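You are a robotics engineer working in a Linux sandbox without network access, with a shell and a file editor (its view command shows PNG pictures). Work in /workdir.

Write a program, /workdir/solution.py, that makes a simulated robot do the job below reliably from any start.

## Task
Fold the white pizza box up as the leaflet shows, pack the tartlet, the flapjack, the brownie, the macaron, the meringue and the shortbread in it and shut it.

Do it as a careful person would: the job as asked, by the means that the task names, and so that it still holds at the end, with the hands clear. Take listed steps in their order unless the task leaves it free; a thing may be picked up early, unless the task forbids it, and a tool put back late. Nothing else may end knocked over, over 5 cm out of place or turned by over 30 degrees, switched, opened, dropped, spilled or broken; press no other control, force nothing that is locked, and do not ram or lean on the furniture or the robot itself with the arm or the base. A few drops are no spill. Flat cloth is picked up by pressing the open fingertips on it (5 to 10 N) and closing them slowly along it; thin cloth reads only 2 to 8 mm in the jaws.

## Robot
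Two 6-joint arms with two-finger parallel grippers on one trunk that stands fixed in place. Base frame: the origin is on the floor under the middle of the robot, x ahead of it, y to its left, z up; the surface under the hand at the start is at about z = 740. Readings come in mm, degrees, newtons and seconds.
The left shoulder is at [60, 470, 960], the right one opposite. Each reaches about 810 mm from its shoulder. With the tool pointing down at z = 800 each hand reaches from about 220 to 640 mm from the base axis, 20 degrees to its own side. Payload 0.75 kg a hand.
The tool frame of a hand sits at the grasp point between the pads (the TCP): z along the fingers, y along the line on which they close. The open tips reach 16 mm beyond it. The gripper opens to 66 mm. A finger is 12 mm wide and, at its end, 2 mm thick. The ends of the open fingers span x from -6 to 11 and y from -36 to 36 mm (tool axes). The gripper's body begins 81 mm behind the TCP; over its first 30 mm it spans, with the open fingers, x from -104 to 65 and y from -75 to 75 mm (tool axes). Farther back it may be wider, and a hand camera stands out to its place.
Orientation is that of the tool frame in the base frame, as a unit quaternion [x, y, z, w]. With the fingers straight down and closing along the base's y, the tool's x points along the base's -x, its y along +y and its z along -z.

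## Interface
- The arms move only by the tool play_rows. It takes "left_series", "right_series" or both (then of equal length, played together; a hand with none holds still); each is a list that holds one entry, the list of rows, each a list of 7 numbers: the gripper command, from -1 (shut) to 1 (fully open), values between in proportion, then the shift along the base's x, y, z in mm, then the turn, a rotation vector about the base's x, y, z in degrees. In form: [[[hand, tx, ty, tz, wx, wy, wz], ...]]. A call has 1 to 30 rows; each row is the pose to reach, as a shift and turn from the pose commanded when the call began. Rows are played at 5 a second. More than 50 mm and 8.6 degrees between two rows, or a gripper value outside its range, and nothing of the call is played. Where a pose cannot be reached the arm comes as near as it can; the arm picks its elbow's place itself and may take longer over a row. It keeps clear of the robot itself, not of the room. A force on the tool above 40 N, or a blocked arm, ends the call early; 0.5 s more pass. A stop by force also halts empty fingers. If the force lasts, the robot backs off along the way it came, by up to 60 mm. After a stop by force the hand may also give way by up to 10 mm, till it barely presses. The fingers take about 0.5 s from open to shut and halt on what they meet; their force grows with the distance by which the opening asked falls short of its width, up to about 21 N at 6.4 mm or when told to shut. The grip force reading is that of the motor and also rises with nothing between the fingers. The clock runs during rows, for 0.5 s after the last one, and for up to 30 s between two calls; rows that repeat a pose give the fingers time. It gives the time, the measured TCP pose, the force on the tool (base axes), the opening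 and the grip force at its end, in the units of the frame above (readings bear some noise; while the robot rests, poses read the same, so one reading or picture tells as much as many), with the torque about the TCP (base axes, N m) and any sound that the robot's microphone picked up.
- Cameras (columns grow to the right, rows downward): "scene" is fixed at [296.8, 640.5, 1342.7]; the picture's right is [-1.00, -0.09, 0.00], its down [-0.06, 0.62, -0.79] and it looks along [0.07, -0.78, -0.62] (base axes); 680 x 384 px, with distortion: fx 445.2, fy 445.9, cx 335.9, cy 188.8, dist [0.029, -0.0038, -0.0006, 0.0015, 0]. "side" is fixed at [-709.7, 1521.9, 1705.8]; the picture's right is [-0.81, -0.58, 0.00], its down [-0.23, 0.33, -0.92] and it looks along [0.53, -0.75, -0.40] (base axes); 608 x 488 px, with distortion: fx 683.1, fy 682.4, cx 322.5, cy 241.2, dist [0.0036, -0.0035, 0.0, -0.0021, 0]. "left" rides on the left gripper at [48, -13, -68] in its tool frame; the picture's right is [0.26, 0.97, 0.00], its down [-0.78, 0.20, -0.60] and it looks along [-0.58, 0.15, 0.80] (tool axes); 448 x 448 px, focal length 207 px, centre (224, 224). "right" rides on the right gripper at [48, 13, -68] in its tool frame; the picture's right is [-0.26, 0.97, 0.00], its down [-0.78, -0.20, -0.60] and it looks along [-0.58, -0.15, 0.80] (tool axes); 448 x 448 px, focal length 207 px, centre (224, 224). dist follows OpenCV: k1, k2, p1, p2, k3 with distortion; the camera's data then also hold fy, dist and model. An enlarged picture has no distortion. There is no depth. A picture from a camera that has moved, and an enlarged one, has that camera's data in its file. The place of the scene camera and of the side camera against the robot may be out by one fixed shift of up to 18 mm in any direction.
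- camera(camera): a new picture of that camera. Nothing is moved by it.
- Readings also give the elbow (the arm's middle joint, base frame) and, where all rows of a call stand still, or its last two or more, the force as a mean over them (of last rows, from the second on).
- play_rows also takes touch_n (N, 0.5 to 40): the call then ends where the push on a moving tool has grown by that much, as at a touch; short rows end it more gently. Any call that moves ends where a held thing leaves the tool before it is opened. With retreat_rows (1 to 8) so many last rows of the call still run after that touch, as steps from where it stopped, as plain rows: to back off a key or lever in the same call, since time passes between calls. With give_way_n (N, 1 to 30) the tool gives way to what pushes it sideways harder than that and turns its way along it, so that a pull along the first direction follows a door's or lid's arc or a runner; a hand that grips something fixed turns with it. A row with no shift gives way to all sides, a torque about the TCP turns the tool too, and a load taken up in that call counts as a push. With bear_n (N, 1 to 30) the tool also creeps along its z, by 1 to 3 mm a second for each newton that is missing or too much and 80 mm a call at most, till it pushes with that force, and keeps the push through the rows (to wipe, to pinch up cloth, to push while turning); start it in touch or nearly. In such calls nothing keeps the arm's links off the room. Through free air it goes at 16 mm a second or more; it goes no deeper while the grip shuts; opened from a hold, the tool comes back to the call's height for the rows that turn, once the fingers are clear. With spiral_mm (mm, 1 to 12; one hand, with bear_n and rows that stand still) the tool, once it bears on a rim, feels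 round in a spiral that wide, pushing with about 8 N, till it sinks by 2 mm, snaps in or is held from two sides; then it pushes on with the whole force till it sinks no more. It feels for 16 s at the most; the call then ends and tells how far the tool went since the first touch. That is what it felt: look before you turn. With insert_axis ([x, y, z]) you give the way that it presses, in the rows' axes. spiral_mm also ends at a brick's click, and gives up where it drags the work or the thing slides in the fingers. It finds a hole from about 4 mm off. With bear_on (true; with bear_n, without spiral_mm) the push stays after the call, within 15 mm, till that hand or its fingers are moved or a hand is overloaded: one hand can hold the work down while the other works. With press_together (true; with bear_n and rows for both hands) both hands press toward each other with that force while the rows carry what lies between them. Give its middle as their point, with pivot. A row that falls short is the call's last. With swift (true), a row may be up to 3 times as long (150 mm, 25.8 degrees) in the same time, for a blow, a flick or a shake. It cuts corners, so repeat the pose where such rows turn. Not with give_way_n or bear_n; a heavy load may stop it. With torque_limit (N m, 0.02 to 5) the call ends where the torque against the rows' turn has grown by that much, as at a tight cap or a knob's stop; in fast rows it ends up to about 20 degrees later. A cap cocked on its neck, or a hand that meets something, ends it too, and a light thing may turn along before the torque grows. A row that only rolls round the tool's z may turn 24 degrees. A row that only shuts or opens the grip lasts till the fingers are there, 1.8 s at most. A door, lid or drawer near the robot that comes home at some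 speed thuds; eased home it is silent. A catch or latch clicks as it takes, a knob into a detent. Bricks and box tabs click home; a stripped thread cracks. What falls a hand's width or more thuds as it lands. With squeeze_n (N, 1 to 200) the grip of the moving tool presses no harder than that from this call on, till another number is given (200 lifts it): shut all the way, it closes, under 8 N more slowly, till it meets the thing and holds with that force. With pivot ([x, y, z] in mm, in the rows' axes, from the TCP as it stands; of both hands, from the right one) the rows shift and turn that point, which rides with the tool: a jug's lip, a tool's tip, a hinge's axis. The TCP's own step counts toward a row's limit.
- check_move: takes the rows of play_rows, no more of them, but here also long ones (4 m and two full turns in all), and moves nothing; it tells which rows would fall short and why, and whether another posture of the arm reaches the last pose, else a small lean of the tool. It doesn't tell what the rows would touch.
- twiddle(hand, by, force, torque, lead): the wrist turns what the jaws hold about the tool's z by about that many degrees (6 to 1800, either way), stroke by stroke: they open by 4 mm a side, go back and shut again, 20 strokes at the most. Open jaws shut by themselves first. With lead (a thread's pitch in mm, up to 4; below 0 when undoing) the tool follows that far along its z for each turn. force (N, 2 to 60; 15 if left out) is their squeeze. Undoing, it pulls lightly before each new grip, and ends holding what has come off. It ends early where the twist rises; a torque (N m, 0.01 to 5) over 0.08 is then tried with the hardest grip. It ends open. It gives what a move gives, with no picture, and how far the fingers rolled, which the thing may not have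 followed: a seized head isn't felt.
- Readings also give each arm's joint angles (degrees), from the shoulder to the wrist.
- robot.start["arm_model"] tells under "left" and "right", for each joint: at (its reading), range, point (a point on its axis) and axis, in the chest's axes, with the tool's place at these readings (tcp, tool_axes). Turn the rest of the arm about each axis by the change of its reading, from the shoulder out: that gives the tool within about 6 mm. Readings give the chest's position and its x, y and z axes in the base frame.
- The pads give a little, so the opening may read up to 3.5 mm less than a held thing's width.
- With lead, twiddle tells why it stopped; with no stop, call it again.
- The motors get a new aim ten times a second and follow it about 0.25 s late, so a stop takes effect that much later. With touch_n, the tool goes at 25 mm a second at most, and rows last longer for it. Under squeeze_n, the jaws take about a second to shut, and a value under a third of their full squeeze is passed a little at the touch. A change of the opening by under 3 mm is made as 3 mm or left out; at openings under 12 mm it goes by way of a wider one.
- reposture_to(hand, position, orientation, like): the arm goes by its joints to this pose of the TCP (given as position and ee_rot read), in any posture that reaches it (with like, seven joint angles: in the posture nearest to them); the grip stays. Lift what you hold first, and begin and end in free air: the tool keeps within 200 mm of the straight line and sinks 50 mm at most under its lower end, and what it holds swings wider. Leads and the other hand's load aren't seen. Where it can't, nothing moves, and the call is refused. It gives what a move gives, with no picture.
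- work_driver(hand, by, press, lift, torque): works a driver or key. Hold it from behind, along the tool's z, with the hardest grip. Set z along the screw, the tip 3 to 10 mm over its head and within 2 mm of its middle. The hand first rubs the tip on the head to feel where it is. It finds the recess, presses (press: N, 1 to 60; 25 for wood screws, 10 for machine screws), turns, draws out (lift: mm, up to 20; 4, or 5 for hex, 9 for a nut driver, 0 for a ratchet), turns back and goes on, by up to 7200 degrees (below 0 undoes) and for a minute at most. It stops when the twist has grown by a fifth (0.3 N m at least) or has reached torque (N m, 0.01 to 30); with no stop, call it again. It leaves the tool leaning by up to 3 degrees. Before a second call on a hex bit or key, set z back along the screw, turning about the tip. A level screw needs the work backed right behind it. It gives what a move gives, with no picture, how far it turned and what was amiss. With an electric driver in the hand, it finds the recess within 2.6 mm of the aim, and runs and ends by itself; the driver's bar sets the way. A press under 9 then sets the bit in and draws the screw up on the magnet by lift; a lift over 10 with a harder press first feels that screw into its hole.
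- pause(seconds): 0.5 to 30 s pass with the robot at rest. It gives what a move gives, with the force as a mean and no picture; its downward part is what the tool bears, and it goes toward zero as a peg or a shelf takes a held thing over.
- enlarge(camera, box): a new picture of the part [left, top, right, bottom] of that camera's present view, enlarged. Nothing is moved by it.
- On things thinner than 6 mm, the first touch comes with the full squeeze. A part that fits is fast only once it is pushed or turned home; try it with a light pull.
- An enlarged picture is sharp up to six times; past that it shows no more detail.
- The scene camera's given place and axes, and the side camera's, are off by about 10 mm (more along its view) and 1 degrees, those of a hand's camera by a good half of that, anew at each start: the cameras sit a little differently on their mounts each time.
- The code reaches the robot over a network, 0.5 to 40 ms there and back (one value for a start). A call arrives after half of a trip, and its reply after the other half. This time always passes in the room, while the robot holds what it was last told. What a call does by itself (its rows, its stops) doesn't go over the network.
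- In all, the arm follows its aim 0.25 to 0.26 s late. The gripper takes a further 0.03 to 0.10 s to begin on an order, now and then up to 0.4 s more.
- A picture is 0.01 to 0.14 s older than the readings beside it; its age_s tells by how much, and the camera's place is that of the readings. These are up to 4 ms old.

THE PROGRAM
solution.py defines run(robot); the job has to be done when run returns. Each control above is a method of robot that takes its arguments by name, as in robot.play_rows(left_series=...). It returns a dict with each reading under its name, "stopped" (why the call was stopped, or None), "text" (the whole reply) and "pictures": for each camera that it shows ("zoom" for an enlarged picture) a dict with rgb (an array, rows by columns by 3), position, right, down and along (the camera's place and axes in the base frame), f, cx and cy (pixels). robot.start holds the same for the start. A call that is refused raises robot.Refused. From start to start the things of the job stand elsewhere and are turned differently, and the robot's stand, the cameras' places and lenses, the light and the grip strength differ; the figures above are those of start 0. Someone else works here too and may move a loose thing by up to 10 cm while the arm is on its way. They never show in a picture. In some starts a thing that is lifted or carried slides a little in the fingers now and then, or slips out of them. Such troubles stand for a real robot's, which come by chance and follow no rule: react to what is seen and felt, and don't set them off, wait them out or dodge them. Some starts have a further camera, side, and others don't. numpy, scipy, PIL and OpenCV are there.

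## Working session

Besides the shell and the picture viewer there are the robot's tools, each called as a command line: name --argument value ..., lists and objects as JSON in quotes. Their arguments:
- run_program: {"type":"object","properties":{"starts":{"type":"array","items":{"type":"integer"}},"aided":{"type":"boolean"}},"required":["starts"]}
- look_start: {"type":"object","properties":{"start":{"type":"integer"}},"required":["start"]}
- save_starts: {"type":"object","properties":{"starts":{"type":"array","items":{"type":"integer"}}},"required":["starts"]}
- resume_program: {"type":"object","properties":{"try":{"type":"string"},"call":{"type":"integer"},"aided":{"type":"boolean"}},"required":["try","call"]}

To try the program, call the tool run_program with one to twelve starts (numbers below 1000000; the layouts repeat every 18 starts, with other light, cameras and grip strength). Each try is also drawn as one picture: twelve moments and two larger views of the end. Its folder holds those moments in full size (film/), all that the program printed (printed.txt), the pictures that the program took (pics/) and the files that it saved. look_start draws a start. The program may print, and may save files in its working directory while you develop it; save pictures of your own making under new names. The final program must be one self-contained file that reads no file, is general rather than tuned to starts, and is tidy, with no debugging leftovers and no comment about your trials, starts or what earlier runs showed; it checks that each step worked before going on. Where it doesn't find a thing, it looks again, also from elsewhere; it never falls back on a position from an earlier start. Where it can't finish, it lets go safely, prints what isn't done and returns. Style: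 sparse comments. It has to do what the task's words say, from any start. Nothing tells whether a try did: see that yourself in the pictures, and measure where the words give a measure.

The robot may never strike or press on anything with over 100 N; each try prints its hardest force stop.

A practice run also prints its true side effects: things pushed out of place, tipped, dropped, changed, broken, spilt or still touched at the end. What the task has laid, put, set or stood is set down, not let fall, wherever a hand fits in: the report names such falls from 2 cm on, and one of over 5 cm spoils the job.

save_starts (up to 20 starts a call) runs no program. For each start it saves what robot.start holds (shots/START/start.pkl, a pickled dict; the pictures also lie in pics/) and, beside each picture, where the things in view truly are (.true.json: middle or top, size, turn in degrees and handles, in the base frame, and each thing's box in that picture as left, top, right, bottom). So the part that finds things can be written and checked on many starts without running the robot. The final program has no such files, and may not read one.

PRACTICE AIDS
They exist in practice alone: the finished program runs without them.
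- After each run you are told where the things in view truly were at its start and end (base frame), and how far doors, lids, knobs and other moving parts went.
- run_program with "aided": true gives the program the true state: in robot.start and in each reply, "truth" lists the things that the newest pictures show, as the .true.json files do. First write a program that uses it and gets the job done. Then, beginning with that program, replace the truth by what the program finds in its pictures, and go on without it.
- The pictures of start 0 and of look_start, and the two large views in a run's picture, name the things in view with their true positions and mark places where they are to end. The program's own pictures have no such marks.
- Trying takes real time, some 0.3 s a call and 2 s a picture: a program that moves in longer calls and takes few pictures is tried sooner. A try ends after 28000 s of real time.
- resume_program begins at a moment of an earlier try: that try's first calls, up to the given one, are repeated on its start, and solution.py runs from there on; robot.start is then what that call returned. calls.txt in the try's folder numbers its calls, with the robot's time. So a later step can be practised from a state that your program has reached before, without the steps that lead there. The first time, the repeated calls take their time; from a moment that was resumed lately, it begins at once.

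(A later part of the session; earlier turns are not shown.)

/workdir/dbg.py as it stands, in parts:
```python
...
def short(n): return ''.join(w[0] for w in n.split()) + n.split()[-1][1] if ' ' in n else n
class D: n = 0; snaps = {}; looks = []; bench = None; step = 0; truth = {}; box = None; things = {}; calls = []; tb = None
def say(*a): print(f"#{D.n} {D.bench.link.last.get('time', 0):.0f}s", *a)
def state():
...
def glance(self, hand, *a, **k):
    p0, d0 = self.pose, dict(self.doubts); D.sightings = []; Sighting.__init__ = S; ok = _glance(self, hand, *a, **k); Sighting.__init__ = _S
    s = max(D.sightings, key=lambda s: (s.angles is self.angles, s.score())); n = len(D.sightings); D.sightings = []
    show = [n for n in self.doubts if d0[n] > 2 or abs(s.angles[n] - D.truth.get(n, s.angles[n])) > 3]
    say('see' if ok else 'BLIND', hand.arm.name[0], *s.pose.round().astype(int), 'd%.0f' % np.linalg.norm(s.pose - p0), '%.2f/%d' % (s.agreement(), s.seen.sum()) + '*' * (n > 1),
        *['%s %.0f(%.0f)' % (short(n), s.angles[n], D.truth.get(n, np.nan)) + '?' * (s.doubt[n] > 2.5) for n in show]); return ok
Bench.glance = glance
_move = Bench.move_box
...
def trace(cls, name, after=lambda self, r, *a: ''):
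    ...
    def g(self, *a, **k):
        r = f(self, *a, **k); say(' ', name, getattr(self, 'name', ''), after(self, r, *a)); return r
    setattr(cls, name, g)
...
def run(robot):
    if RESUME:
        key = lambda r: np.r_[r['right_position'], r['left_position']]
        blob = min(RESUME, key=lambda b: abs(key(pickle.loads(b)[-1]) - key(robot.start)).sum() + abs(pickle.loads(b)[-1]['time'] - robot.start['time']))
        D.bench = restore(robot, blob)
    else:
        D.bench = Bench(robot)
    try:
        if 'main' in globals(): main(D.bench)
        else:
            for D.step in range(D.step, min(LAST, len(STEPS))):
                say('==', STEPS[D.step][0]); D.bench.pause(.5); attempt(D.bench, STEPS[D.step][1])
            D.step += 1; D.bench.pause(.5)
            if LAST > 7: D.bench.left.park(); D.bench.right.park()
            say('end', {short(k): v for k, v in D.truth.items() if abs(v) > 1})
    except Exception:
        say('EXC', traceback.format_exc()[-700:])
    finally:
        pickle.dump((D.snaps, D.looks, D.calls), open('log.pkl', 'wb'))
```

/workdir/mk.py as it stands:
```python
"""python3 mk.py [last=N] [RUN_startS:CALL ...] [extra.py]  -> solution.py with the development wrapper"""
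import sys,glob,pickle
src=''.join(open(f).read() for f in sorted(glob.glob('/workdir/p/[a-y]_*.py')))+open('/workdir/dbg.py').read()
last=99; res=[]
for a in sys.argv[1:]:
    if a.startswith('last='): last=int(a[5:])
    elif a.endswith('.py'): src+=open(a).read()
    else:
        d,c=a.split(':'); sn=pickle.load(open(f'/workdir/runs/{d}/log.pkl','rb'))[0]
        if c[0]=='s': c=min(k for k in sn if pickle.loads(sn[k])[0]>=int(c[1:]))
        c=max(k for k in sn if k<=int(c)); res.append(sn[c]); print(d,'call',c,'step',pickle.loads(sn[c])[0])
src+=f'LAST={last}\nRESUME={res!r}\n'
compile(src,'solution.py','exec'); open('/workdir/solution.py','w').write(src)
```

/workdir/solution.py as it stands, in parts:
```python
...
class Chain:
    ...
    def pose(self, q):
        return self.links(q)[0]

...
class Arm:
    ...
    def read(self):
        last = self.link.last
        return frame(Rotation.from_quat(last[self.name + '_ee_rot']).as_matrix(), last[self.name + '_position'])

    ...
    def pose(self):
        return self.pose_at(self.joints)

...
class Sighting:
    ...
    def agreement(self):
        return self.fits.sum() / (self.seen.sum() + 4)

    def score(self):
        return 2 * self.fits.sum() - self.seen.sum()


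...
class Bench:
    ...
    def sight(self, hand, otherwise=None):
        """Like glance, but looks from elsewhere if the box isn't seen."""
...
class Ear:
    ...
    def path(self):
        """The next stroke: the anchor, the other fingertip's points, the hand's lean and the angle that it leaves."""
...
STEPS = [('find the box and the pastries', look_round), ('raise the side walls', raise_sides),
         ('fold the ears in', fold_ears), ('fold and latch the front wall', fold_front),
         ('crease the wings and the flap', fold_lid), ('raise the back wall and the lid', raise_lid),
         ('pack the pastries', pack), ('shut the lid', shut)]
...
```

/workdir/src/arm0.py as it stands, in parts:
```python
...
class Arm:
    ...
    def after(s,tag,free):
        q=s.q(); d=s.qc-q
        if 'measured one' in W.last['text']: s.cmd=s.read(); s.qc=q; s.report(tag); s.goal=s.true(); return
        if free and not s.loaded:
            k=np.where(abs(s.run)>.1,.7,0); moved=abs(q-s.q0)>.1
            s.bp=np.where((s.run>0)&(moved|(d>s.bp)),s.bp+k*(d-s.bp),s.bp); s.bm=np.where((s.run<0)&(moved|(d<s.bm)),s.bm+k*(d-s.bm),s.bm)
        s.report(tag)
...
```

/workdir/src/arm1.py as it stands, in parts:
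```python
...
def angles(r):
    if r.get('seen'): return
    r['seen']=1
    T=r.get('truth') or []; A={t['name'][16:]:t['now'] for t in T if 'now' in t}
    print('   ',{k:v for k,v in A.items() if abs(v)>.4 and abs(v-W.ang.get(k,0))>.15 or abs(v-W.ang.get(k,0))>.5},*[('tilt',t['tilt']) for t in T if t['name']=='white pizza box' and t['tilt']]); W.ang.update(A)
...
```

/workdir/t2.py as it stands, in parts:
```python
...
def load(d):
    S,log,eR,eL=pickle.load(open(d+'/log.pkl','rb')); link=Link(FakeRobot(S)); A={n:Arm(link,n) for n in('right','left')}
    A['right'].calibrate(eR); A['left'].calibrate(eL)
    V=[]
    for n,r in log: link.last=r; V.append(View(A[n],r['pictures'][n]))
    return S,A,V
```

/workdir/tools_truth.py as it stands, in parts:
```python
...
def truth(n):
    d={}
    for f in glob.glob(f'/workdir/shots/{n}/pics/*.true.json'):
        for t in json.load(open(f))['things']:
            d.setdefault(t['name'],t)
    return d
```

run_program --starts '[0,1,4,8,13,17]' --aided true

```text
start 0: the program ran to its end; ended at 112 s after 98 calls; force stops 0; side effects: none; picture: runs/087_start0/film.png
truly, at the start (base frame, mm): white pizza box middle [452.0, -228.0, 741.0], turned -175.0 degrees; tartlet middle [434.0, 248.0, 753.0], turned -114.0 degrees; white pizza box inside top [452.0, -230.0, 743.0], turned -175.0 degrees; flapjack middle [395.0, 176.0, 753.0], turned -30.0 degrees; brownie middle [510.0, 208.0, 754.0], turned -123.0 degrees; macaron middle [471.0, 135.0, 754.0], turned -111.0 degrees; meringue middle [586.0, 167.0, 754.0], turned -25.0 degrees; shortbread middle [547.0, 95.0, 752.0], turned -32.0 degrees; white pizza box right front ear middle [315.0, -108.0, 741.0], turned to -0.0 degrees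 (shut 90.0, open 0.0); white pizza box right side middle [327.0, -240.0, 741.0], turned to 0.0 degrees (shut 90.0, open 0.0); white pizza box front wall middle [440.0, -98.0, 741.0], turned to -0.0 degrees (shut 90.0, open 0.0); small baking tray middle [490.0, 171.0, 744.0], turned -118.0 degrees; white pizza box wall top middle [437.0, -70.0, 741.0], turned to 0.0 degrees (shut 90.0, open 0.0); white pizza box inner wall middle [435.0, -44.0, 741.0], turned to 0.0 degrees (shut 90.0, open 0.0); white pizza box right back ear middle [339.0, -369.0, 741.0], turned to 0.0 degrees (shut 90.0, open 0.0); white pizza box left front ear middle [564.0, -84.0, 741.0], turned to -0.0 degrees (shut 90.0, open 0.0)
truly, at the end (base frame, mm): white pizza box middle [431.0, -209.0, 741.0], turned -173.0 degrees; tartlet middle [434.0, 248.0, 753.0], turned -114.0 degrees; white pizza box inside top [431.0, -210.0, 743.0], turned -173.0 degrees; flapjack middle [395.0, 176.0, 753.0], turned -30.0 degrees; brownie middle [510.0, 208.0, 754.0], turned -123.0 degrees; macaron middle [471.0, 135.0, 754.0], turned -111.0 degrees; meringue middle [586.0, 167.0, 754.0], turned -25.0 degrees; shortbread middle [547.0, 95.0, 752.0], turned -32.0 degrees; white pizza box right side middle [307.0, -224.0, 745.0], turned to 8.8 degrees (shut 90.0, open 0.0); white pizza box right front ear middle [290.0, -93.0, 745.0], turned to 0.0 degrees (shut 90.0, open 0.0); white pizza box right back ear middle [323.0, -353.0, 745.0], turned to 0.2 degrees (shut 90.0, open 0.0); white pizza box front wall middle [415.0, -79.0, 742.0], turned to 0.1 degrees (shut 90.0, open 0.0); white pizza box back wall middle [447.0, -338.0, 742.0], turned to 0.0 degrees (shut 90.0, open 0.0); white pizza box wall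 top middle [411.0, -52.0, 742.0], turned to -0.0 degrees (shut 90.0, open 0.0); white pizza box inner wall middle [408.0, -25.0, 742.0], turned to -0.0 degrees (shut 90.0, open 0.0); white pizza box left side middle [556.0, -193.0, 742.0], turned to 0.2 degrees (shut 90.0, open 0.0)
truly, parts that move: white pizza box right front ear turns from 90 (shut) to 0 (open) degrees: -0 at the start, -0 to -0 on the way, 0 at the end; white pizza box right side turns from 90 (shut) to 0 (open) degrees: 0 at the start, 0 to 31.2 on the way, 8.8 at the end; white pizza box front wall turns from 90 (shut) to 0 (open) degrees: -0 at the start, -0 to 0.1 on the way, 0.1 at the end; white pizza box wall top turns from 90 (shut) to 0 (open) degrees: 0 at the start, 0 to 0 on the way, -0 at the end; white pizza box inner wall turns from 90 (shut) to 0 (open) degrees: 0 at the start, 0 to 0 on the way, -0 at the end; white pizza box right back ear turns from 90 (shut) to 0 (open) degrees: 0 at the start, 0 to 0.2 on the way, 0.2 at the end; white pizza box left front ear turns from 90 (shut) to 0 (open) degrees: -0 at the start, -0 to -0 on the way, 0 at the end; white pizza box back wall turns from 90 (shut) to 0 (open) degrees: -0 at the start, -0 to 0.1 on the way, 0 at the end
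#0 0s == find the box and the pastries
#57 62s   calibrate  (array([ 459., -230.,  185.]), {'edge': 269.5, 'end': -749.39, 'foot': 686.37, 'slant': 0.13, 'span': -46.5})
#61 67s   find_pastries  {'ta': [-9.0, 4.0], 'fl': [-8.0, 7.0], 'br': [-10.0, 5.0], 'ma': [-8.0, 6.0], 'me': [-10.0, 5.0], 'sh': [-11.0, 7.0]}
#61 67s == raise the side walls
#62 70s MOVE [ 459. -230.  185.] -> [ 430.  -210.   185.5] grip [  0.  -10.    2.8]
#66 74s see r 459 -229 186 d0 0.97/142
#75 84s see r 434 -209 187 d4 0.98/225
#80 90s   feel near wall level 0.2 skew 0.1
#93 105s   bite near wall tilt 25 w 0.6 x 5.7 extra 2
#98 112s EXC ^^^^^^^^^^^^^^^^^^^^^^^^^
  File "solution.py", line 2049, in fold_flaps
    flap.fold(needs_of(flaps) or wishes)
    ~~~~~~~~~^^^^^^^^^^^^^^^^^^^^^^^^^^^
  File "solution.py", line 1424, in fold
    bench.sight(self.hand)
    ~~~~~~~~~~~^^^^^^^^^^^
  File "solution.py", line 1179, in sight
    if self.glance(hand, otherwise):
       ~~~~~~~~~~~^^^^^^^^^^^^^^^^^
  File "solution.py", line 2173, in glance
    *['%s %.0f(%.0f)' % (short(n), s.angles[n], D.truth.get(n, np.nan)) + '?' * (s.doubt[n] > 2.5) for n in show]); return ok
                                                                          ~~~~^~~~~~~~~~~~~~~~~~~~
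TypeError: can't multiply sequence by non-int of type 'numpy.bool'

start 1: the program ran to its end; ended at 95 s after 86 calls; force stops 0; side effects: none; picture: runs/087_start1/film.png
truly, at the start (base frame, mm): white pizza box middle [383.0, -206.0, 741.0], turned 178.0 degrees; tartlet middle [324.0, 184.0, 753.0], turned -59.0 degrees; white pizza box inside top [383.0, -207.0, 743.0], turned 178.0 degrees; flapjack middle [361.0, 111.0, 753.0], turned 25.0 degrees; brownie middle [400.0, 223.0, 754.0], turned -68.0 degrees; macaron middle [438.0, 150.0, 754.0], turned -56.0 degrees; meringue middle [476.0, 263.0, 754.0], turned 30.0 degrees; shortbread middle [514.0, 190.0, 752.0], turned 23.0 degrees; white pizza box front wall middle [388.0, -75.0, 741.0], turned to -0.0 degrees (shut 90.0, open 0.0); white pizza box wall top middle [389.0, -48.0, 741.0], turned to 0.0 degrees (shut 90.0, open 0.0); white pizza box right front ear middle [263.0, -69.0, 741.0], turned to -0.0 degrees (shut 90.0, open 0.0); white pizza box inner wall middle [390.0, -21.0, 741.0], turned to 0.0 degrees (shut 90.0, open 0.0); white pizza box right side middle [258.0, -201.0, 741.0], turned to 0.0 degrees (shut 90.0, open 0.0); small baking tray middle [419.0, 187.0, 744.0], turned -63.0 degrees; white pizza box left front ear middle [513.0, -78.0, 741.0], turned to -0.0 degrees (shut 90.0, open 0.0); white pizza box left side middle [509.0, -210.0, 741.0], turned to 0.0 degrees (shut 90.0, open 0.0)
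truly, at the end (base frame, mm): white pizza box middle [380.0, -201.0, 741.0], turned 177.0 degrees; tartlet middle [324.0, 184.0, 753.0], turned -59.0 degrees; white pizza box inside top [380.0, -203.0, 743.0], turned 177.0 degrees; flapjack middle [361.0, 111.0, 753.0], turned 25.0 degrees; brownie middle [400.0, 223.0, 754.0], turned -68.0 degrees; macaron middle [438.0, 150.0, 754.0], turned -56.0 degrees; meringue middle [476.0, 263.0, 754.0], turned 30.0 degrees; shortbread middle [514.0, 190.0, 752.0], turned 23.0 degrees; white pizza box left side middle [506.0, -209.0, 742.0], turned to 2.3 degrees (shut 90.0, open 0.0); white pizza box left back ear middle [498.0, -339.0, 743.0], turned to 0.1 degrees (shut 90.0, open 0.0); box leaflet middle [702.0, -215.0, 873.0], turned -90.0 degrees; white pizza box left front ear middle [514.0, -77.0, 743.0], turned to 0.1 degrees (shut 90.0, open 0.0); white pizza box back wall middle [373.0, -332.0, 741.0], turned to 0.0 degrees (shut 90.0, open 0.0); white pizza box front wall middle [388.0, -71.0, 742.0], turned to 0.2 degrees (shut 90.0, open 0.0); white pizza box wall top middle [390.0, -43.0, 742.0], turned to -0.0 degrees (shut 90.0, open 0.0); white pizza box inner wall middle [391.0, -17.0, 742.0], turned to -0.0 degrees (shut 90.0, open 0.0)
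truly, parts that move: white pizza box front wall turns from 90 (shut) to 0 (open) degrees: -0 at the start, -0 to 0.3 on the way, 0.2 at the end; white pizza box wall top turns from 90 (shut) to 0 (open) degrees: 0 at the start, 0 to 0 on the way, -0 at the end; white pizza box right front ear turns from 90 (shut) to 0 (open) degrees: -0 at the start, -0 to -0 on the way, -0 at the end; white pizza box inner wall turns from 90 (shut) to 0 (open) degrees: 0 at the start, 0 to 0 on the way, -0 at the end; white pizza box right side turns from 90 (shut) to 0 (open) degrees: 0 at the start, 0 to 0 on the way, 0 at the end; white pizza box left front ear turns from 90 (shut) to 0 (open) degrees: -0 at the start, -0 to 0.1 on the way, 0.1 at the end; white pizza box left side turns from 90 (shut) to 0 (open) degrees: 0 at the start, 0 to 13.2 on the way, 2.3 at the end; white pizza box back wall turns from 90 (shut) to 0 (open) degrees: -0 at the start, -0 to 0.1 on the way, 0 at the end
#0 0s == find the box and the pastries
#57 61s   calibrate  (array([ 376., -201.,  178.]), {'edge': 203.5, 'end': -706.53, 'foot': 596.5, 'slant': 0.0, 'span': 19.5})
#61 66s   find_pastries  {'ta': [3.0, 4.0], 'fl': [9.0, 1.0], 'br': [9.0, -1.0], 'ma': [9.0, -1.0], 'me': [9.0, -1.0], 'sh': [8.0, -1.0]}
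#61 66s == raise the side walls
#66 72s see r 376 -202 178 d0 0.97/171
#71 78s   feel far wall level 0.4 skew 0.1
#81 89s   bite far wall tilt 15 w 44.9 x -35.2 extra 5
#86 95s EXC ^^^^^^^^^^^^^^^^^^^^^^^^^
  File "solution.py", line 2049, in fold_flaps
    flap.fold(needs_of(flaps) or wishes)
    ~~~~~~~~~^^^^^^^^^^^^^^^^^^^^^^^^^^^
  File "solution.py", line 1424, in fold
    bench.sight(self.hand)
    ~~~~~~~~~~~^^^^^^^^^^^
  File "solution.py", line 1179, in sight
    if self.glance(hand, otherwise):
       ~~~~~~~~~~~^^^^^^^^^^^^^^^^^
  File "solution.py", line 2173, in glance
    *['%s %.0f(%.0f)' % (short(n), s.angles[n], D.truth.get(n, np.nan)) + '?' * (s.doubt[n] > 2.5) for n in show]); return ok
                                                                          ~~~~^~~~~~~~~~~~~~~~~~~~
TypeError: can't multiply sequence by non-int of type 'numpy.bool'

start 4: the program ran to its end; ended at 99 s after 89 calls; force stops 0; side effects: none; picture: runs/087_start4/film.png
truly, at the start (base frame, mm): white pizza box middle [428.0, -202.0, 741.0], turned -169.0 degrees; tartlet middle [379.0, 247.0, 753.0], turned -175.0 degrees; white pizza box inside top [429.0, -204.0, 743.0], turned -169.0 degrees; flapjack middle [297.0, 246.0, 753.0], turned -91.0 degrees; brownie middle [379.0, 161.0, 754.0], turned 176.0 degrees; macaron middle [297.0, 160.0, 754.0], turned -172.0 degrees; meringue middle [380.0, 75.0, 754.0], turned -86.0 degrees; shortbread middle [298.0, 74.0, 752.0], turned -93.0 degrees; small baking tray middle [338.0, 160.0, 744.0], turned -179.0 degrees; white pizza box right front ear middle [281.0, -95.0, 741.0], turned to -0.0 degrees (shut 90.0, open 0.0); white pizza box wall top middle [399.0, -47.0, 741.0], turned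 to 0.0 degrees (shut 90.0, open 0.0); white pizza box inner wall middle [394.0, -20.0, 741.0], turned to 0.0 degrees (shut 90.0, open 0.0); white pizza box front wall middle [404.0, -74.0, 741.0], turned to -0.0 degrees (shut 90.0, open 0.0); white pizza box right side middle [305.0, -225.0, 741.0], turned to 0.0 degrees (shut 90.0, open 0.0); white pizza box left front ear middle [527.0, -49.0, 741.0], turned to -0.0 degrees (shut 90.0, open 0.0); white pizza box left side middle [552.0, -179.0, 741.0], turned to 0.0 degrees (shut 90.0, open 0.0)
truly, at the end (base frame, mm): white pizza box middle [432.0, -202.0, 741.0], turned -170.0 degrees; tartlet middle [379.0, 247.0, 753.0], turned -175.0 degrees; white pizza box inside top [433.0, -204.0, 743.0], turned -170.0 degrees; flapjack middle [297.0, 246.0, 753.0], turned -91.0 degrees; brownie middle [379.0, 161.0, 754.0], turned 176.0 degrees; macaron middle [297.0, 160.0, 754.0], turned -172.0 degrees; meringue middle [380.0, 75.0, 754.0], turned -86.0 degrees; shortbread middle [298.0, 74.0, 752.0], turned -93.0 degrees; white pizza box right side middle [309.0, -225.0, 743.0], turned to 4.7 degrees (shut 90.0, open 0.0); white pizza box right front ear middle [285.0, -94.0, 743.0], turned to 0.0 degrees (shut 90.0, open 0.0); white pizza box right back ear middle [332.0, -353.0, 744.0], turned to 0.0 degrees (shut 90.0, open 0.0); white pizza box front wall middle [409.0, -74.0, 742.0], turned to 0.1 degrees (shut 90.0, open 0.0); white pizza box back wall middle [456.0, -331.0, 742.0], turned to 0.0 degrees (shut 90.0, open 0.0); white pizza box wall top middle [404.0, -47.0, 742.0], turned to 0.0 degrees (shut 90.0, open 0.0); white pizza box inner wall middle [399.0, -20.0, 742.0], turned to -0.0 degrees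 (shut 90.0, open 0.0); white pizza box left side middle [556.0, -180.0, 741.0], turned to -0.0 degrees (shut 90.0, open 0.0)
truly, parts that move: white pizza box right front ear turns from 90 (shut) to 0 (open) degrees: -0 at the start, -0 to -0 on the way, 0 at the end; white pizza box wall top turns from 90 (shut) to 0 (open) degrees: 0 at the start, 0 to 0 on the way, 0 at the end; white pizza box inner wall turns from 90 (shut) to 0 (open) degrees: 0 at the start, 0 to 0 on the way, -0 at the end; white pizza box front wall turns from 90 (shut) to 0 (open) degrees: -0 at the start, -0 to 0.1 on the way, 0.1 at the end; white pizza box right side turns from 90 (shut) to 0 (open) degrees: 0 at the start, 0 to 20 on the way, 4.7 at the end; white pizza box left front ear turns from 90 (shut) to 0 (open) degrees: -0 at the start, -0 to -0 on the way, -0 at the end; white pizza box left side turns from 90 (shut) to 0 (open) degrees: 0 at the start, 0 to 0 on the way, -0 at the end; white pizza box back wall turns from 90 (shut) to 0 (open) degrees: -0 at the start, -0 to 0.1 on the way, 0 at the end
#0 0s == find the box and the pastries
#57 60s   calibrate  (array([ 425., -215.,  189.]), {'edge': 209.5, 'end': -714.39, 'foot': 566.02, 'slant': -0.1, 'span': 13.5})
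#64 69s   find_pastries  {'ta': [-12.0, 13.0], 'br': [-10.0, 15.0], 'ma': [-11.0, 12.0], 'me': [-7.0, 18.0], 'sh': [-7.0, 14.0], 'fl': [-10.0, 9.0]}
#64 69s == raise the side walls
#69 75s see r 425 -216 189 d1 0.98/219
#74 81s   feel near wall level 1.3 skew -0.1
#84 94s   bite near wall tilt 21 w 40.3 x -6.0 extra 7
#89 99s EXC ^^^^^^^^^^^^^^^^^^^^^^^^^
  File "solution.py", line 2049, in fold_flaps
    flap.fold(needs_of(flaps) or wishes)
    ~~~~~~~~~^^^^^^^^^^^^^^^^^^^^^^^^^^^
  File "solution.py", line 1424, in fold
    bench.sight(self.hand)
    ~~~~~~~~~~~^^^^^^^^^^^
  File "solution.py", line 1179, in sight
    if self.glance(hand, otherwise):
       ~~~~~~~~~~~^^^^^^^^^^^^^^^^^
  File "solution.py", line 2173, in glance
    *['%s %.0f(%.0f)' % (short(n), s.angles[n], D.truth.get(n, np.nan)) + '?' * (s.doubt[n] > 2.5) for n in show]); return ok
                                                                          ~~~~^~~~~~~~~~~~~~~~~~~~
TypeError: can't multiply sequence by non-int of type 'numpy.bool'

start 8: the program ran to its end; ended at 108 s after 94 calls; force stops 0; side effects: none; picture: runs/087_start8/film.png
truly, at the start (base frame, mm): white pizza box middle [348.0, -148.0, 741.0], turned 179.0 degrees; tartlet middle [622.0, 291.0, 753.0], turned 163.0 degrees; white pizza box inside top [348.0, -150.0, 743.0], turned 179.0 degrees; flapjack middle [546.0, 321.0, 753.0], turned -113.0 degrees; brownie middle [591.0, 211.0, 754.0], turned 154.0 degrees; macaron middle [514.0, 241.0, 754.0], turned 166.0 degrees; meringue middle [559.0, 131.0, 754.0], turned -108.0 degrees; shortbread middle [483.0, 161.0, 752.0], turned -115.0 degrees; white pizza box right front ear middle [225.0, -14.0, 741.0], turned to -0.0 degrees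 (shut 90.0, open 0.0); white pizza box front wall middle [350.0, -17.0, 741.0], turned to -0.0 degrees (shut 90.0, open 0.0); white pizza box wall top middle [351.0, 10.0, 741.0], turned to 0.0 degrees (shut 90.0, open 0.0); white pizza box inner wall middle [351.0, 37.0, 741.0], turned to 0.0 degrees (shut 90.0, open 0.0); white pizza box right side middle [223.0, -146.0, 741.0], turned to 0.0 degrees (shut 90.0, open 0.0); white pizza box left front ear middle [476.0, -17.0, 741.0], turned to -0.0 degrees (shut 90.0, open 0.0); white pizza box left side middle [474.0, -150.0, 741.0], turned to 0.0 degrees (shut 90.0, open 0.0); white pizza box right back ear middle [221.0, -276.0, 741.0], turned to 0.0 degrees (shut 90.0, open 0.0)
truly, at the end (base frame, mm): white pizza box middle [347.0, -143.0, 741.0], turned 177.0 degrees; tartlet middle [622.0, 291.0, 753.0], turned 163.0 degrees; white pizza box inside top [347.0, -144.0, 743.0], turned 177.0 degrees; flapjack middle [546.0, 321.0, 753.0], turned -113.0 degrees; brownie middle [591.0, 211.0, 754.0], turned 154.0 degrees; macaron middle [514.0, 241.0, 754.0], turned 166.0 degrees; meringue middle [559.0, 131.0, 754.0], turned -108.0 degrees; shortbread middle [483.0, 161.0, 752.0], turned -115.0 degrees; white pizza box left side middle [472.0, -149.0, 745.0], turned to 7.2 degrees (shut 90.0, open 0.0); white pizza box left back ear middle [466.0, -279.0, 745.0], turned to 0.1 degrees (shut 90.0, open 0.0); white pizza box left front ear middle [478.0, -16.0, 745.0], turned to 0.0 degrees (shut 90.0, open 0.0); white pizza box back wall middle [340.0, -273.0, 741.0], turned to 0.0 degrees (shut 90.0, open 0.0); box leaflet middle [688.0, -236.0, 873.0], turned -92.0 degrees; white pizza box front wall middle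 [353.0, -12.0, 742.0], turned to 0.1 degrees (shut 90.0, open 0.0); white pizza box wall top middle [354.0, 15.0, 742.0], turned to -0.0 degrees (shut 90.0, open 0.0); white pizza box inner wall middle [355.0, 42.0, 742.0], turned to -0.0 degrees (shut 90.0, open 0.0)
truly, parts that move: white pizza box right front ear turns from 90 (shut) to 0 (open) degrees: -0 at the start, -0 to -0 on the way, -0 at the end; white pizza box front wall turns from 90 (shut) to 0 (open) degrees: -0 at the start, -0 to 0.2 on the way, 0.1 at the end; white pizza box wall top turns from 90 (shut) to 0 (open) degrees: 0 at the start, 0 to 0 on the way, -0 at the end; white pizza box inner wall turns from 90 (shut) to 0 (open) degrees: 0 at the start, 0 to 0 on the way, -0 at the end; white pizza box right side turns from 90 (shut) to 0 (open) degrees: 0 at the start, 0 to 0 on the way, 0 at the end; white pizza box left front ear turns from 90 (shut) to 0 (open) degrees: -0 at the start, -0 to -0 on the way, 0 at the end; white pizza box left side turns from 90 (shut) to 0 (open) degrees: 0 at the start, 0 to 25.5 on the way, 7.2 at the end; white pizza box right back ear turns from 90 (shut) to 0 (open) degrees: 0 at the start, 0 to 0 on the way, 0 at the end
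#0 0s == find the box and the pastries
#57 62s   calibrate  (array([ 351., -145.,  180.]), {'edge': 212.5, 'end': -654.47, 'foot': 603.84, 'slant': 0.03, 'span': 1.5})
#64 71s   find_pastries  {'fl': [3.0, -3.0], 'br': [0.0, -4.0], 'ma': [2.0, -2.0], 'me': [-1.0, -1.0], 'sh': [1.0, -1.0], 'ta': [-0.0, -7.0]}
#64 71s == raise the side walls
#69 77s see r 352 -145 180 d0 0.98/166
#74 82s   feel far wall level -0.8 skew 0.1
#89 101s   bite far wall tilt 25 w 0.0 x -17.1 extra 6
#94 108s EXC ^^^^^^^^^^^^^^^^^^^^^^^^^
  File "solution.py", line 2049, in fold_flaps
    flap.fold(needs_of(flaps) or wishes)
    ~~~~~~~~~^^^^^^^^^^^^^^^^^^^^^^^^^^^
  File "solution.py", line 1424, in fold
    bench.sight(self.hand)
    ~~~~~~~~~~~^^^^^^^^^^^
  File "solution.py", line 1179, in sight
    if self.glance(hand, otherwise):
       ~~~~~~~~~~~^^^^^^^^^^^^^^^^^
  File "solution.py", line 2173, in glance
    *['%s %.0f(%.0f)' % (short(n), s.angles[n], D.truth.get(n, np.nan)) + '?' * (s.doubt[n] > 2.5) for n in show]); return ok
                                                                          ~~~~^~~~~~~~~~~~~~~~~~~~
TypeError: can't multiply sequence by non-int of type 'numpy.bool'

start 13: the program ran to its end; ended at 95 s after 86 calls; force stops 0; side effects: none; picture: runs/087_start13/film.png
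truly, at the start (base frame, mm): white pizza box middle [361.0, -262.0, 741.0], turned 168.0 degrees; tartlet middle [532.0, 112.0, 753.0], turned 102.0 degrees; white pizza box inside top [360.0, -264.0, 743.0], turned 168.0 degrees; flapjack middle [520.0, 193.0, 753.0], turned -174.0 degrees; brownie middle [447.0, 100.0, 754.0], turned 93.0 degrees; macaron middle [435.0, 181.0, 754.0], turned 105.0 degrees; meringue middle [362.0, 87.0, 754.0], turned -169.0 degrees; shortbread middle [350.0, 168.0, 752.0], turned -176.0 degrees; white pizza box front wall middle [388.0, -134.0, 741.0], turned to -0.0 degrees (shut 90.0, open 0.0); white pizza box wall top middle [394.0, -107.0, 741.0], turned to 0.0 degrees (shut 90.0, open 0.0); small baking tray middle [441.0, 140.0, 744.0], turned 98.0 degrees; white pizza box inner wall middle [399.0, -81.0, 741.0], turned to 0.0 degrees (shut 90.0, open 0.0); white pizza box right front ear middle [266.0, -106.0, 741.0], turned to -0.0 degrees (shut 90.0, open 0.0); white pizza box left front ear middle [511.0, -159.0, 741.0], turned to -0.0 degrees (shut 90.0, open 0.0); white pizza box right side middle [238.0, -236.0, 741.0], turned to 0.0 degrees (shut 90.0, open 0.0); white pizza box left side middle [484.0, -288.0, 741.0], turned to 0.0 degrees (shut 90.0, open 0.0)
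truly, at the end (base frame, mm): white pizza box middle [359.0, -257.0, 741.0], turned 167.0 degrees; tartlet middle [532.0, 112.0, 753.0], turned 102.0 degrees; white pizza box inside top [358.0, -259.0, 743.0], turned 167.0 degrees; flapjack middle [520.0, 193.0, 753.0], turned -174.0 degrees; brownie middle [447.0, 100.0, 754.0], turned 93.0 degrees; macaron middle [435.0, 181.0, 754.0], turned 105.0 degrees; meringue middle [362.0, 87.0, 754.0], turned -169.0 degrees; shortbread middle [350.0, 168.0, 752.0], turned -176.0 degrees; white pizza box left side middle [481.0, -286.0, 743.0], turned to 4.3 degrees (shut 90.0, open 0.0); white pizza box left back ear middle [451.0, -413.0, 743.0], turned to 0.1 degrees (shut 90.0, open 0.0); box leaflet middle [657.0, -227.0, 873.0], turned -87.0 degrees; white pizza box left front ear middle [511.0, -157.0, 743.0], turned to 0.1 degrees (shut 90.0, open 0.0); white pizza box back wall middle [329.0, -384.0, 741.0], turned to 0.0 degrees (shut 90.0, open 0.0); white pizza box front wall middle [389.0, -130.0, 742.0], turned to 0.2 degrees (shut 90.0, open 0.0); white pizza box wall top middle [395.0, -103.0, 742.0], turned to -0.0 degrees (shut 90.0, open 0.0); white pizza box inner wall middle [401.0, -77.0, 742.0], turned to -0.0 degrees (shut 90.0, open 0.0)
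truly, parts that move: white pizza box front wall turns from 90 (shut) to 0 (open) degrees: -0 at the start, -0 to 0.4 on the way, 0.2 at the end; white pizza box wall top turns from 90 (shut) to 0 (open) degrees: 0 at the start, 0 to 0 on the way, -0 at the end; white pizza box inner wall turns from 90 (shut) to 0 (open) degrees: 0 at the start, 0 to 0 on the way, -0 at the end; white pizza box right front ear turns from 90 (shut) to 0 (open) degrees: -0 at the start, -0 to -0 on the way, -0 at the end; white pizza box left front ear turns from 90 (shut) to 0 (open) degrees: -0 at the start, -0 to 0.1 on the way, 0.1 at the end; white pizza box right side turns from 90 (shut) to 0 (open) degrees: 0 at the start, 0 to 0.1 on the way, 0.1 at the end; white pizza box left side turns from 90 (shut) to 0 (open) degrees: 0 at the start, 0 to 21.3 on the way, 4.3 at the end; white pizza box back wall turns from 90 (shut) to 0 (open) degrees: -0 at the start, -0 to 0.1 on the way, 0 at the end
#0 0s == find the box and the pastries
#57 61s   calibrate  (array([ 363., -258.,  169.]), {'edge': 173.5, 'end': -774.54, 'foot': 548.0, 'slant': -0.06, 'span': 1.5})
#61 65s   find_pastries  {'ta': [-3.0, -0.0], 'fl': [0.0, -3.0], 'br': [-1.0, 0.0], 'ma': [1.0, -2.0], 'me': [2.0, 2.0], 'sh': [2.0, -1.0]}
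#61 65s == raise the side walls
#66 72s see r 363 -259 168 d1 0.97/179
#71 78s   feel far wall level -1.1 skew 0.4
#81 89s   bite far wall tilt 21 w 31.5 x -26.2 extra 6
#86 95s EXC ^^^^^^^^^^^^^^^^^^^^^^^^^
  File "solution.py", line 2049, in fold_flaps
    flap.fold(needs_of(flaps) or wishes)
    ~~~~~~~~~^^^^^^^^^^^^^^^^^^^^^^^^^^^
  File "solution.py", line 1424, in fold
    bench.sight(self.hand)
    ~~~~~~~~~~~^^^^^^^^^^^
  File "solution.py", line 1179, in sight
    if self.glance(hand, otherwise):
       ~~~~~~~~~~~^^^^^^^^^^^^^^^^^
  File "solution.py", line 2173, in glance
    *['%s %.0f(%.0f)' % (short(n), s.angles[n], D.truth.get(n, np.nan)) + '?' * (s.doubt[n] > 2.5) for n in show]); return ok
                                                                          ~~~~^~~~~~~~~~~~~~~~~~~~
TypeError: can't multiply sequence by non-int of type 'numpy.bool'

start 17: the program ran to its end; ended at 101 s after 89 calls; force stops 0; side effects: none; picture: runs/087_start17/film.png
truly, at the start (base frame, mm): white pizza box middle [414.0, -131.0, 741.0], turned 170.0 degrees; tartlet middle [579.0, 134.0, 753.0], turned 46.0 degrees; white pizza box inside top [414.0, -133.0, 743.0], turned 170.0 degrees; flapjack middle [639.0, 189.0, 753.0], turned 130.0 degrees; brownie middle [521.0, 198.0, 754.0], turned 37.0 degrees; macaron middle [582.0, 253.0, 754.0], turned 49.0 degrees; meringue middle [463.0, 262.0, 754.0], turned 135.0 degrees; shortbread middle [524.0, 317.0, 752.0], turned 128.0 degrees; small baking tray middle [551.0, 225.0, 744.0], turned 42.0 degrees; white pizza box right front ear middle [315.0, 21.0, 741.0], turned to -0.0 degrees (shut 90.0, open 0.0); white pizza box right side middle [290.0, -109.0, 741.0], turned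 to 0.0 degrees (shut 90.0, open 0.0); white pizza box front wall middle [438.0, -3.0, 741.0], turned to -0.0 degrees (shut 90.0, open 0.0); white pizza box wall top middle [443.0, 24.0, 741.0], turned to 0.0 degrees (shut 90.0, open 0.0); white pizza box inner wall middle [448.0, 51.0, 741.0], turned to 0.0 degrees (shut 90.0, open 0.0); white pizza box right back ear middle [267.0, -237.0, 741.0], turned to 0.0 degrees (shut 90.0, open 0.0); white pizza box left front ear middle [561.0, -24.0, 741.0], turned to -0.0 degrees (shut 90.0, open 0.0)
truly, at the end (base frame, mm): white pizza box middle [421.0, -133.0, 741.0], turned 169.0 degrees; tartlet middle [579.0, 134.0, 753.0], turned 46.0 degrees; white pizza box inside top [420.0, -135.0, 743.0], turned 169.0 degrees; flapjack middle [639.0, 189.0, 753.0], turned 130.0 degrees; brownie middle [521.0, 198.0, 754.0], turned 37.0 degrees; macaron middle [582.0, 253.0, 754.0], turned 49.0 degrees; meringue middle [463.0, 262.0, 754.0], turned 135.0 degrees; shortbread middle [524.0, 317.0, 752.0], turned 128.0 degrees; white pizza box right side middle [297.0, -109.0, 744.0], turned to 6.6 degrees (shut 90.0, open 0.0); white pizza box right back ear middle [272.0, -237.0, 744.0], turned to 0.1 degrees (shut 90.0, open 0.0); white pizza box right front ear middle [324.0, 21.0, 744.0], turned to 0.0 degrees (shut 90.0, open 0.0); white pizza box front wall middle [446.0, -5.0, 742.0], turned to 0.2 degrees (shut 90.0, open 0.0); white pizza box back wall middle [395.0, -262.0, 741.0], turned to 0.0 degrees (shut 90.0, open 0.0); white pizza box wall top middle [451.0, 22.0, 742.0], turned to -0.0 degrees (shut 90.0, open 0.0); white pizza box inner wall middle [457.0, 48.0, 742.0], turned to -0.0 degrees (shut 90.0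, open 0.0); white pizza box left side middle [544.0, -158.0, 742.0], turned to 0.0 degrees (shut 90.0, open 0.0)
truly, parts that move: white pizza box right front ear turns from 90 (shut) to 0 (open) degrees: -0 at the start, -0 to -0 on the way, 0 at the end; white pizza box right side turns from 90 (shut) to 0 (open) degrees: 0 at the start, 0 to 19.7 on the way, 6.6 at the end; white pizza box front wall turns from 90 (shut) to 0 (open) degrees: -0 at the start, -0 to 0.2 on the way, 0.2 at the end; white pizza box wall top turns from 90 (shut) to 0 (open) degrees: 0 at the start, 0 to 0 on the way, -0 at the end; white pizza box inner wall turns from 90 (shut) to 0 (open) degrees: 0 at the start, 0 to 0 on the way, -0 at the end; white pizza box right back ear turns from 90 (shut) to 0 (open) degrees: 0 at the start, 0 to 0.1 on the way, 0.1 at the end; white pizza box left front ear turns from 90 (shut) to 0 (open) degrees: -0 at the start, -0 to -0 on the way, -0 at the end; white pizza box left side turns from 90 (shut) to 0 (open) degrees: 0 at the start, 0 to 0 on the way, 0 at the end
#0 0s == find the box and the pastries
#57 61s   calibrate  (array([ 418., -132.,  170.]), {'edge': 215.5, 'end': -648.34, 'foot': 613.77, 'slant': 0.04, 'span': -4.5})
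#64 70s   find_pastries  {'ta': [-8.0, 6.0], 'fl': [-8.0, 4.0], 'br': [-7.0, 4.0], 'me': [-5.0, 5.0], 'sh': [-5.0, 4.0], 'ma': [-5.0, 2.0]}
#64 70s == raise the side walls
#69 75s see r 418 -132 170 d0 0.98/227
#73 80s   feel near wall level -2.4 skew 0.3
#84 95s   bite near wall tilt 21 w 30.9 x -6.2 extra 5
#89 101s EXC ^^^^^^^^^^^^^^^^^^^^^^^^^
  File "solution.py", line 2049, in fold_flaps
    flap.fold(needs_of(flaps) or wishes)
    ~~~~~~~~~^^^^^^^^^^^^^^^^^^^^^^^^^^^
  File "solution.py", line 1424, in fold
    bench.sight(self.hand)
    ~~~~~~~~~~~^^^^^^^^^^^
  File "solution.py", line 1179, in sight
    if self.glance(hand, otherwise):
       ~~~~~~~~~~~^^^^^^^^^^^^^^^^^
  File "solution.py", line 2173, in glance
    *['%s %.0f(%.0f)' % (short(n), s.angles[n], D.truth.get(n, np.nan)) + '?' * (s.doubt[n] > 2.5) for n in show]); return ok
                                                                          ~~~~^~~~~~~~~~~~~~~~~~~~
TypeError: can't multiply sequence by non-int of type 'numpy.bool'
```

```bash
cd /workdir && python3 - <<'E'
def sub(f,a,b):
    s=open(f).read(); assert s.count(a)==1,(f,a,s.count(a)); open(f,'w').write(s.replace(a,b))
d='dbg.py'
sub(d,"""def say(*a): print(f"#{D.n} {D.bench.link.last.get('time', 0):.0f}s", *a)""",
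"""def say(*a, loud=False):
    with open('log.txt', 'a') as f: print(f"#{D.n} {D.bench.link.last.get('time', 0):.0f}s", *a, file=f)
    if loud: print(f"#{D.n}", *a)
def safe(f):
    try: return f()
    except Exception as e: return 'DBG ' + repr(e)""")
s=open(d).read(); a=s.index("    s = max(D.sightings"); b=s.index('Bench.glance = glance')
s=s[:a]+'''    def tell():
        s = max(D.sightings, key=lambda s: (s.angles is self.angles, s.score())); n = len(D.sightings)
        show = [n for n in self.doubts if d0[n] > 2 or abs(s.angles[n] - D.truth.get(n, s.angles[n])) > 3]
        return ' '.join(map(str, ['see' if ok else 'BLIND', hand.arm.name[0], *s.pose.round().astype(int), 'd%.0f' % np.linalg.norm(s.pose - p0), '%.2f/%d' % (s.agreement(), s.seen.sum()) + '*' * int(n > 1),
            *['%s %.0f(%.0f)' % (short(n), s.angles[n], D.truth.get(n, np.nan)) + '?' * int(s.doubt[n] > 2.5) for n in show]]))
    say(safe(tell)); D.sightings = []; return ok
'''+s[b:]
s=s.replace("after(self, r, *a)); return r","safe(lambda: after(self, r, *a))); return r")
s=s.replace("say('EXC', traceback.format_exc()[-700:])","say('EXC', traceback.format_exc()[-1500:]); print(D.n, STEPS[min(D.step, 7)][0], traceback.format_exc()[-220:])")
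s=s.replace("if abs(v) > 1})","if abs(v) > 1}, loud=True)")
open(d,'w').write(s)
E
python3 mk.py; cat > t15.py <<'E'
# exercise the debug wrapper's glance on a logged picture
import sys,os,pickle,types,glob,json,numpy as np
from PIL import Image
ns={}; exec(compile(open('solution.py').read(),'solution.py','exec'),ns); os.chdir('/tmp')
d='/workdir/runs/087_start0'; sn=pickle.load(open(d+'/log.pkl','rb'))[0]; k=max(sn)
f=sorted(glob.glob(d+'/pics/*right.png'),key=lambda f:int(os.path.basename(f).split('_')[0]))[-1]; j=json.load(open(f[:-3]+'json'))
class R:
    start={}
    def pause(s,**k): return dict(last,text='',stopped=None)
    def camera(s,**k): return dict(pictures={'right':dict(rgb=np.array(Image.open(f).convert('RGB')),**j)},text='')
last=pickle.loads(sn[k])[-1]; b=ns['D'].bench=ns['restore'](R(),sn[k]); b.sight(b.right); print(open('log.txt').read())
E
rm -f /tmp/log.txt; python3 t15.py
```

```text
#99 112s see r 437 -211 187 d4 0.98/223 nwa 8(nan)
```

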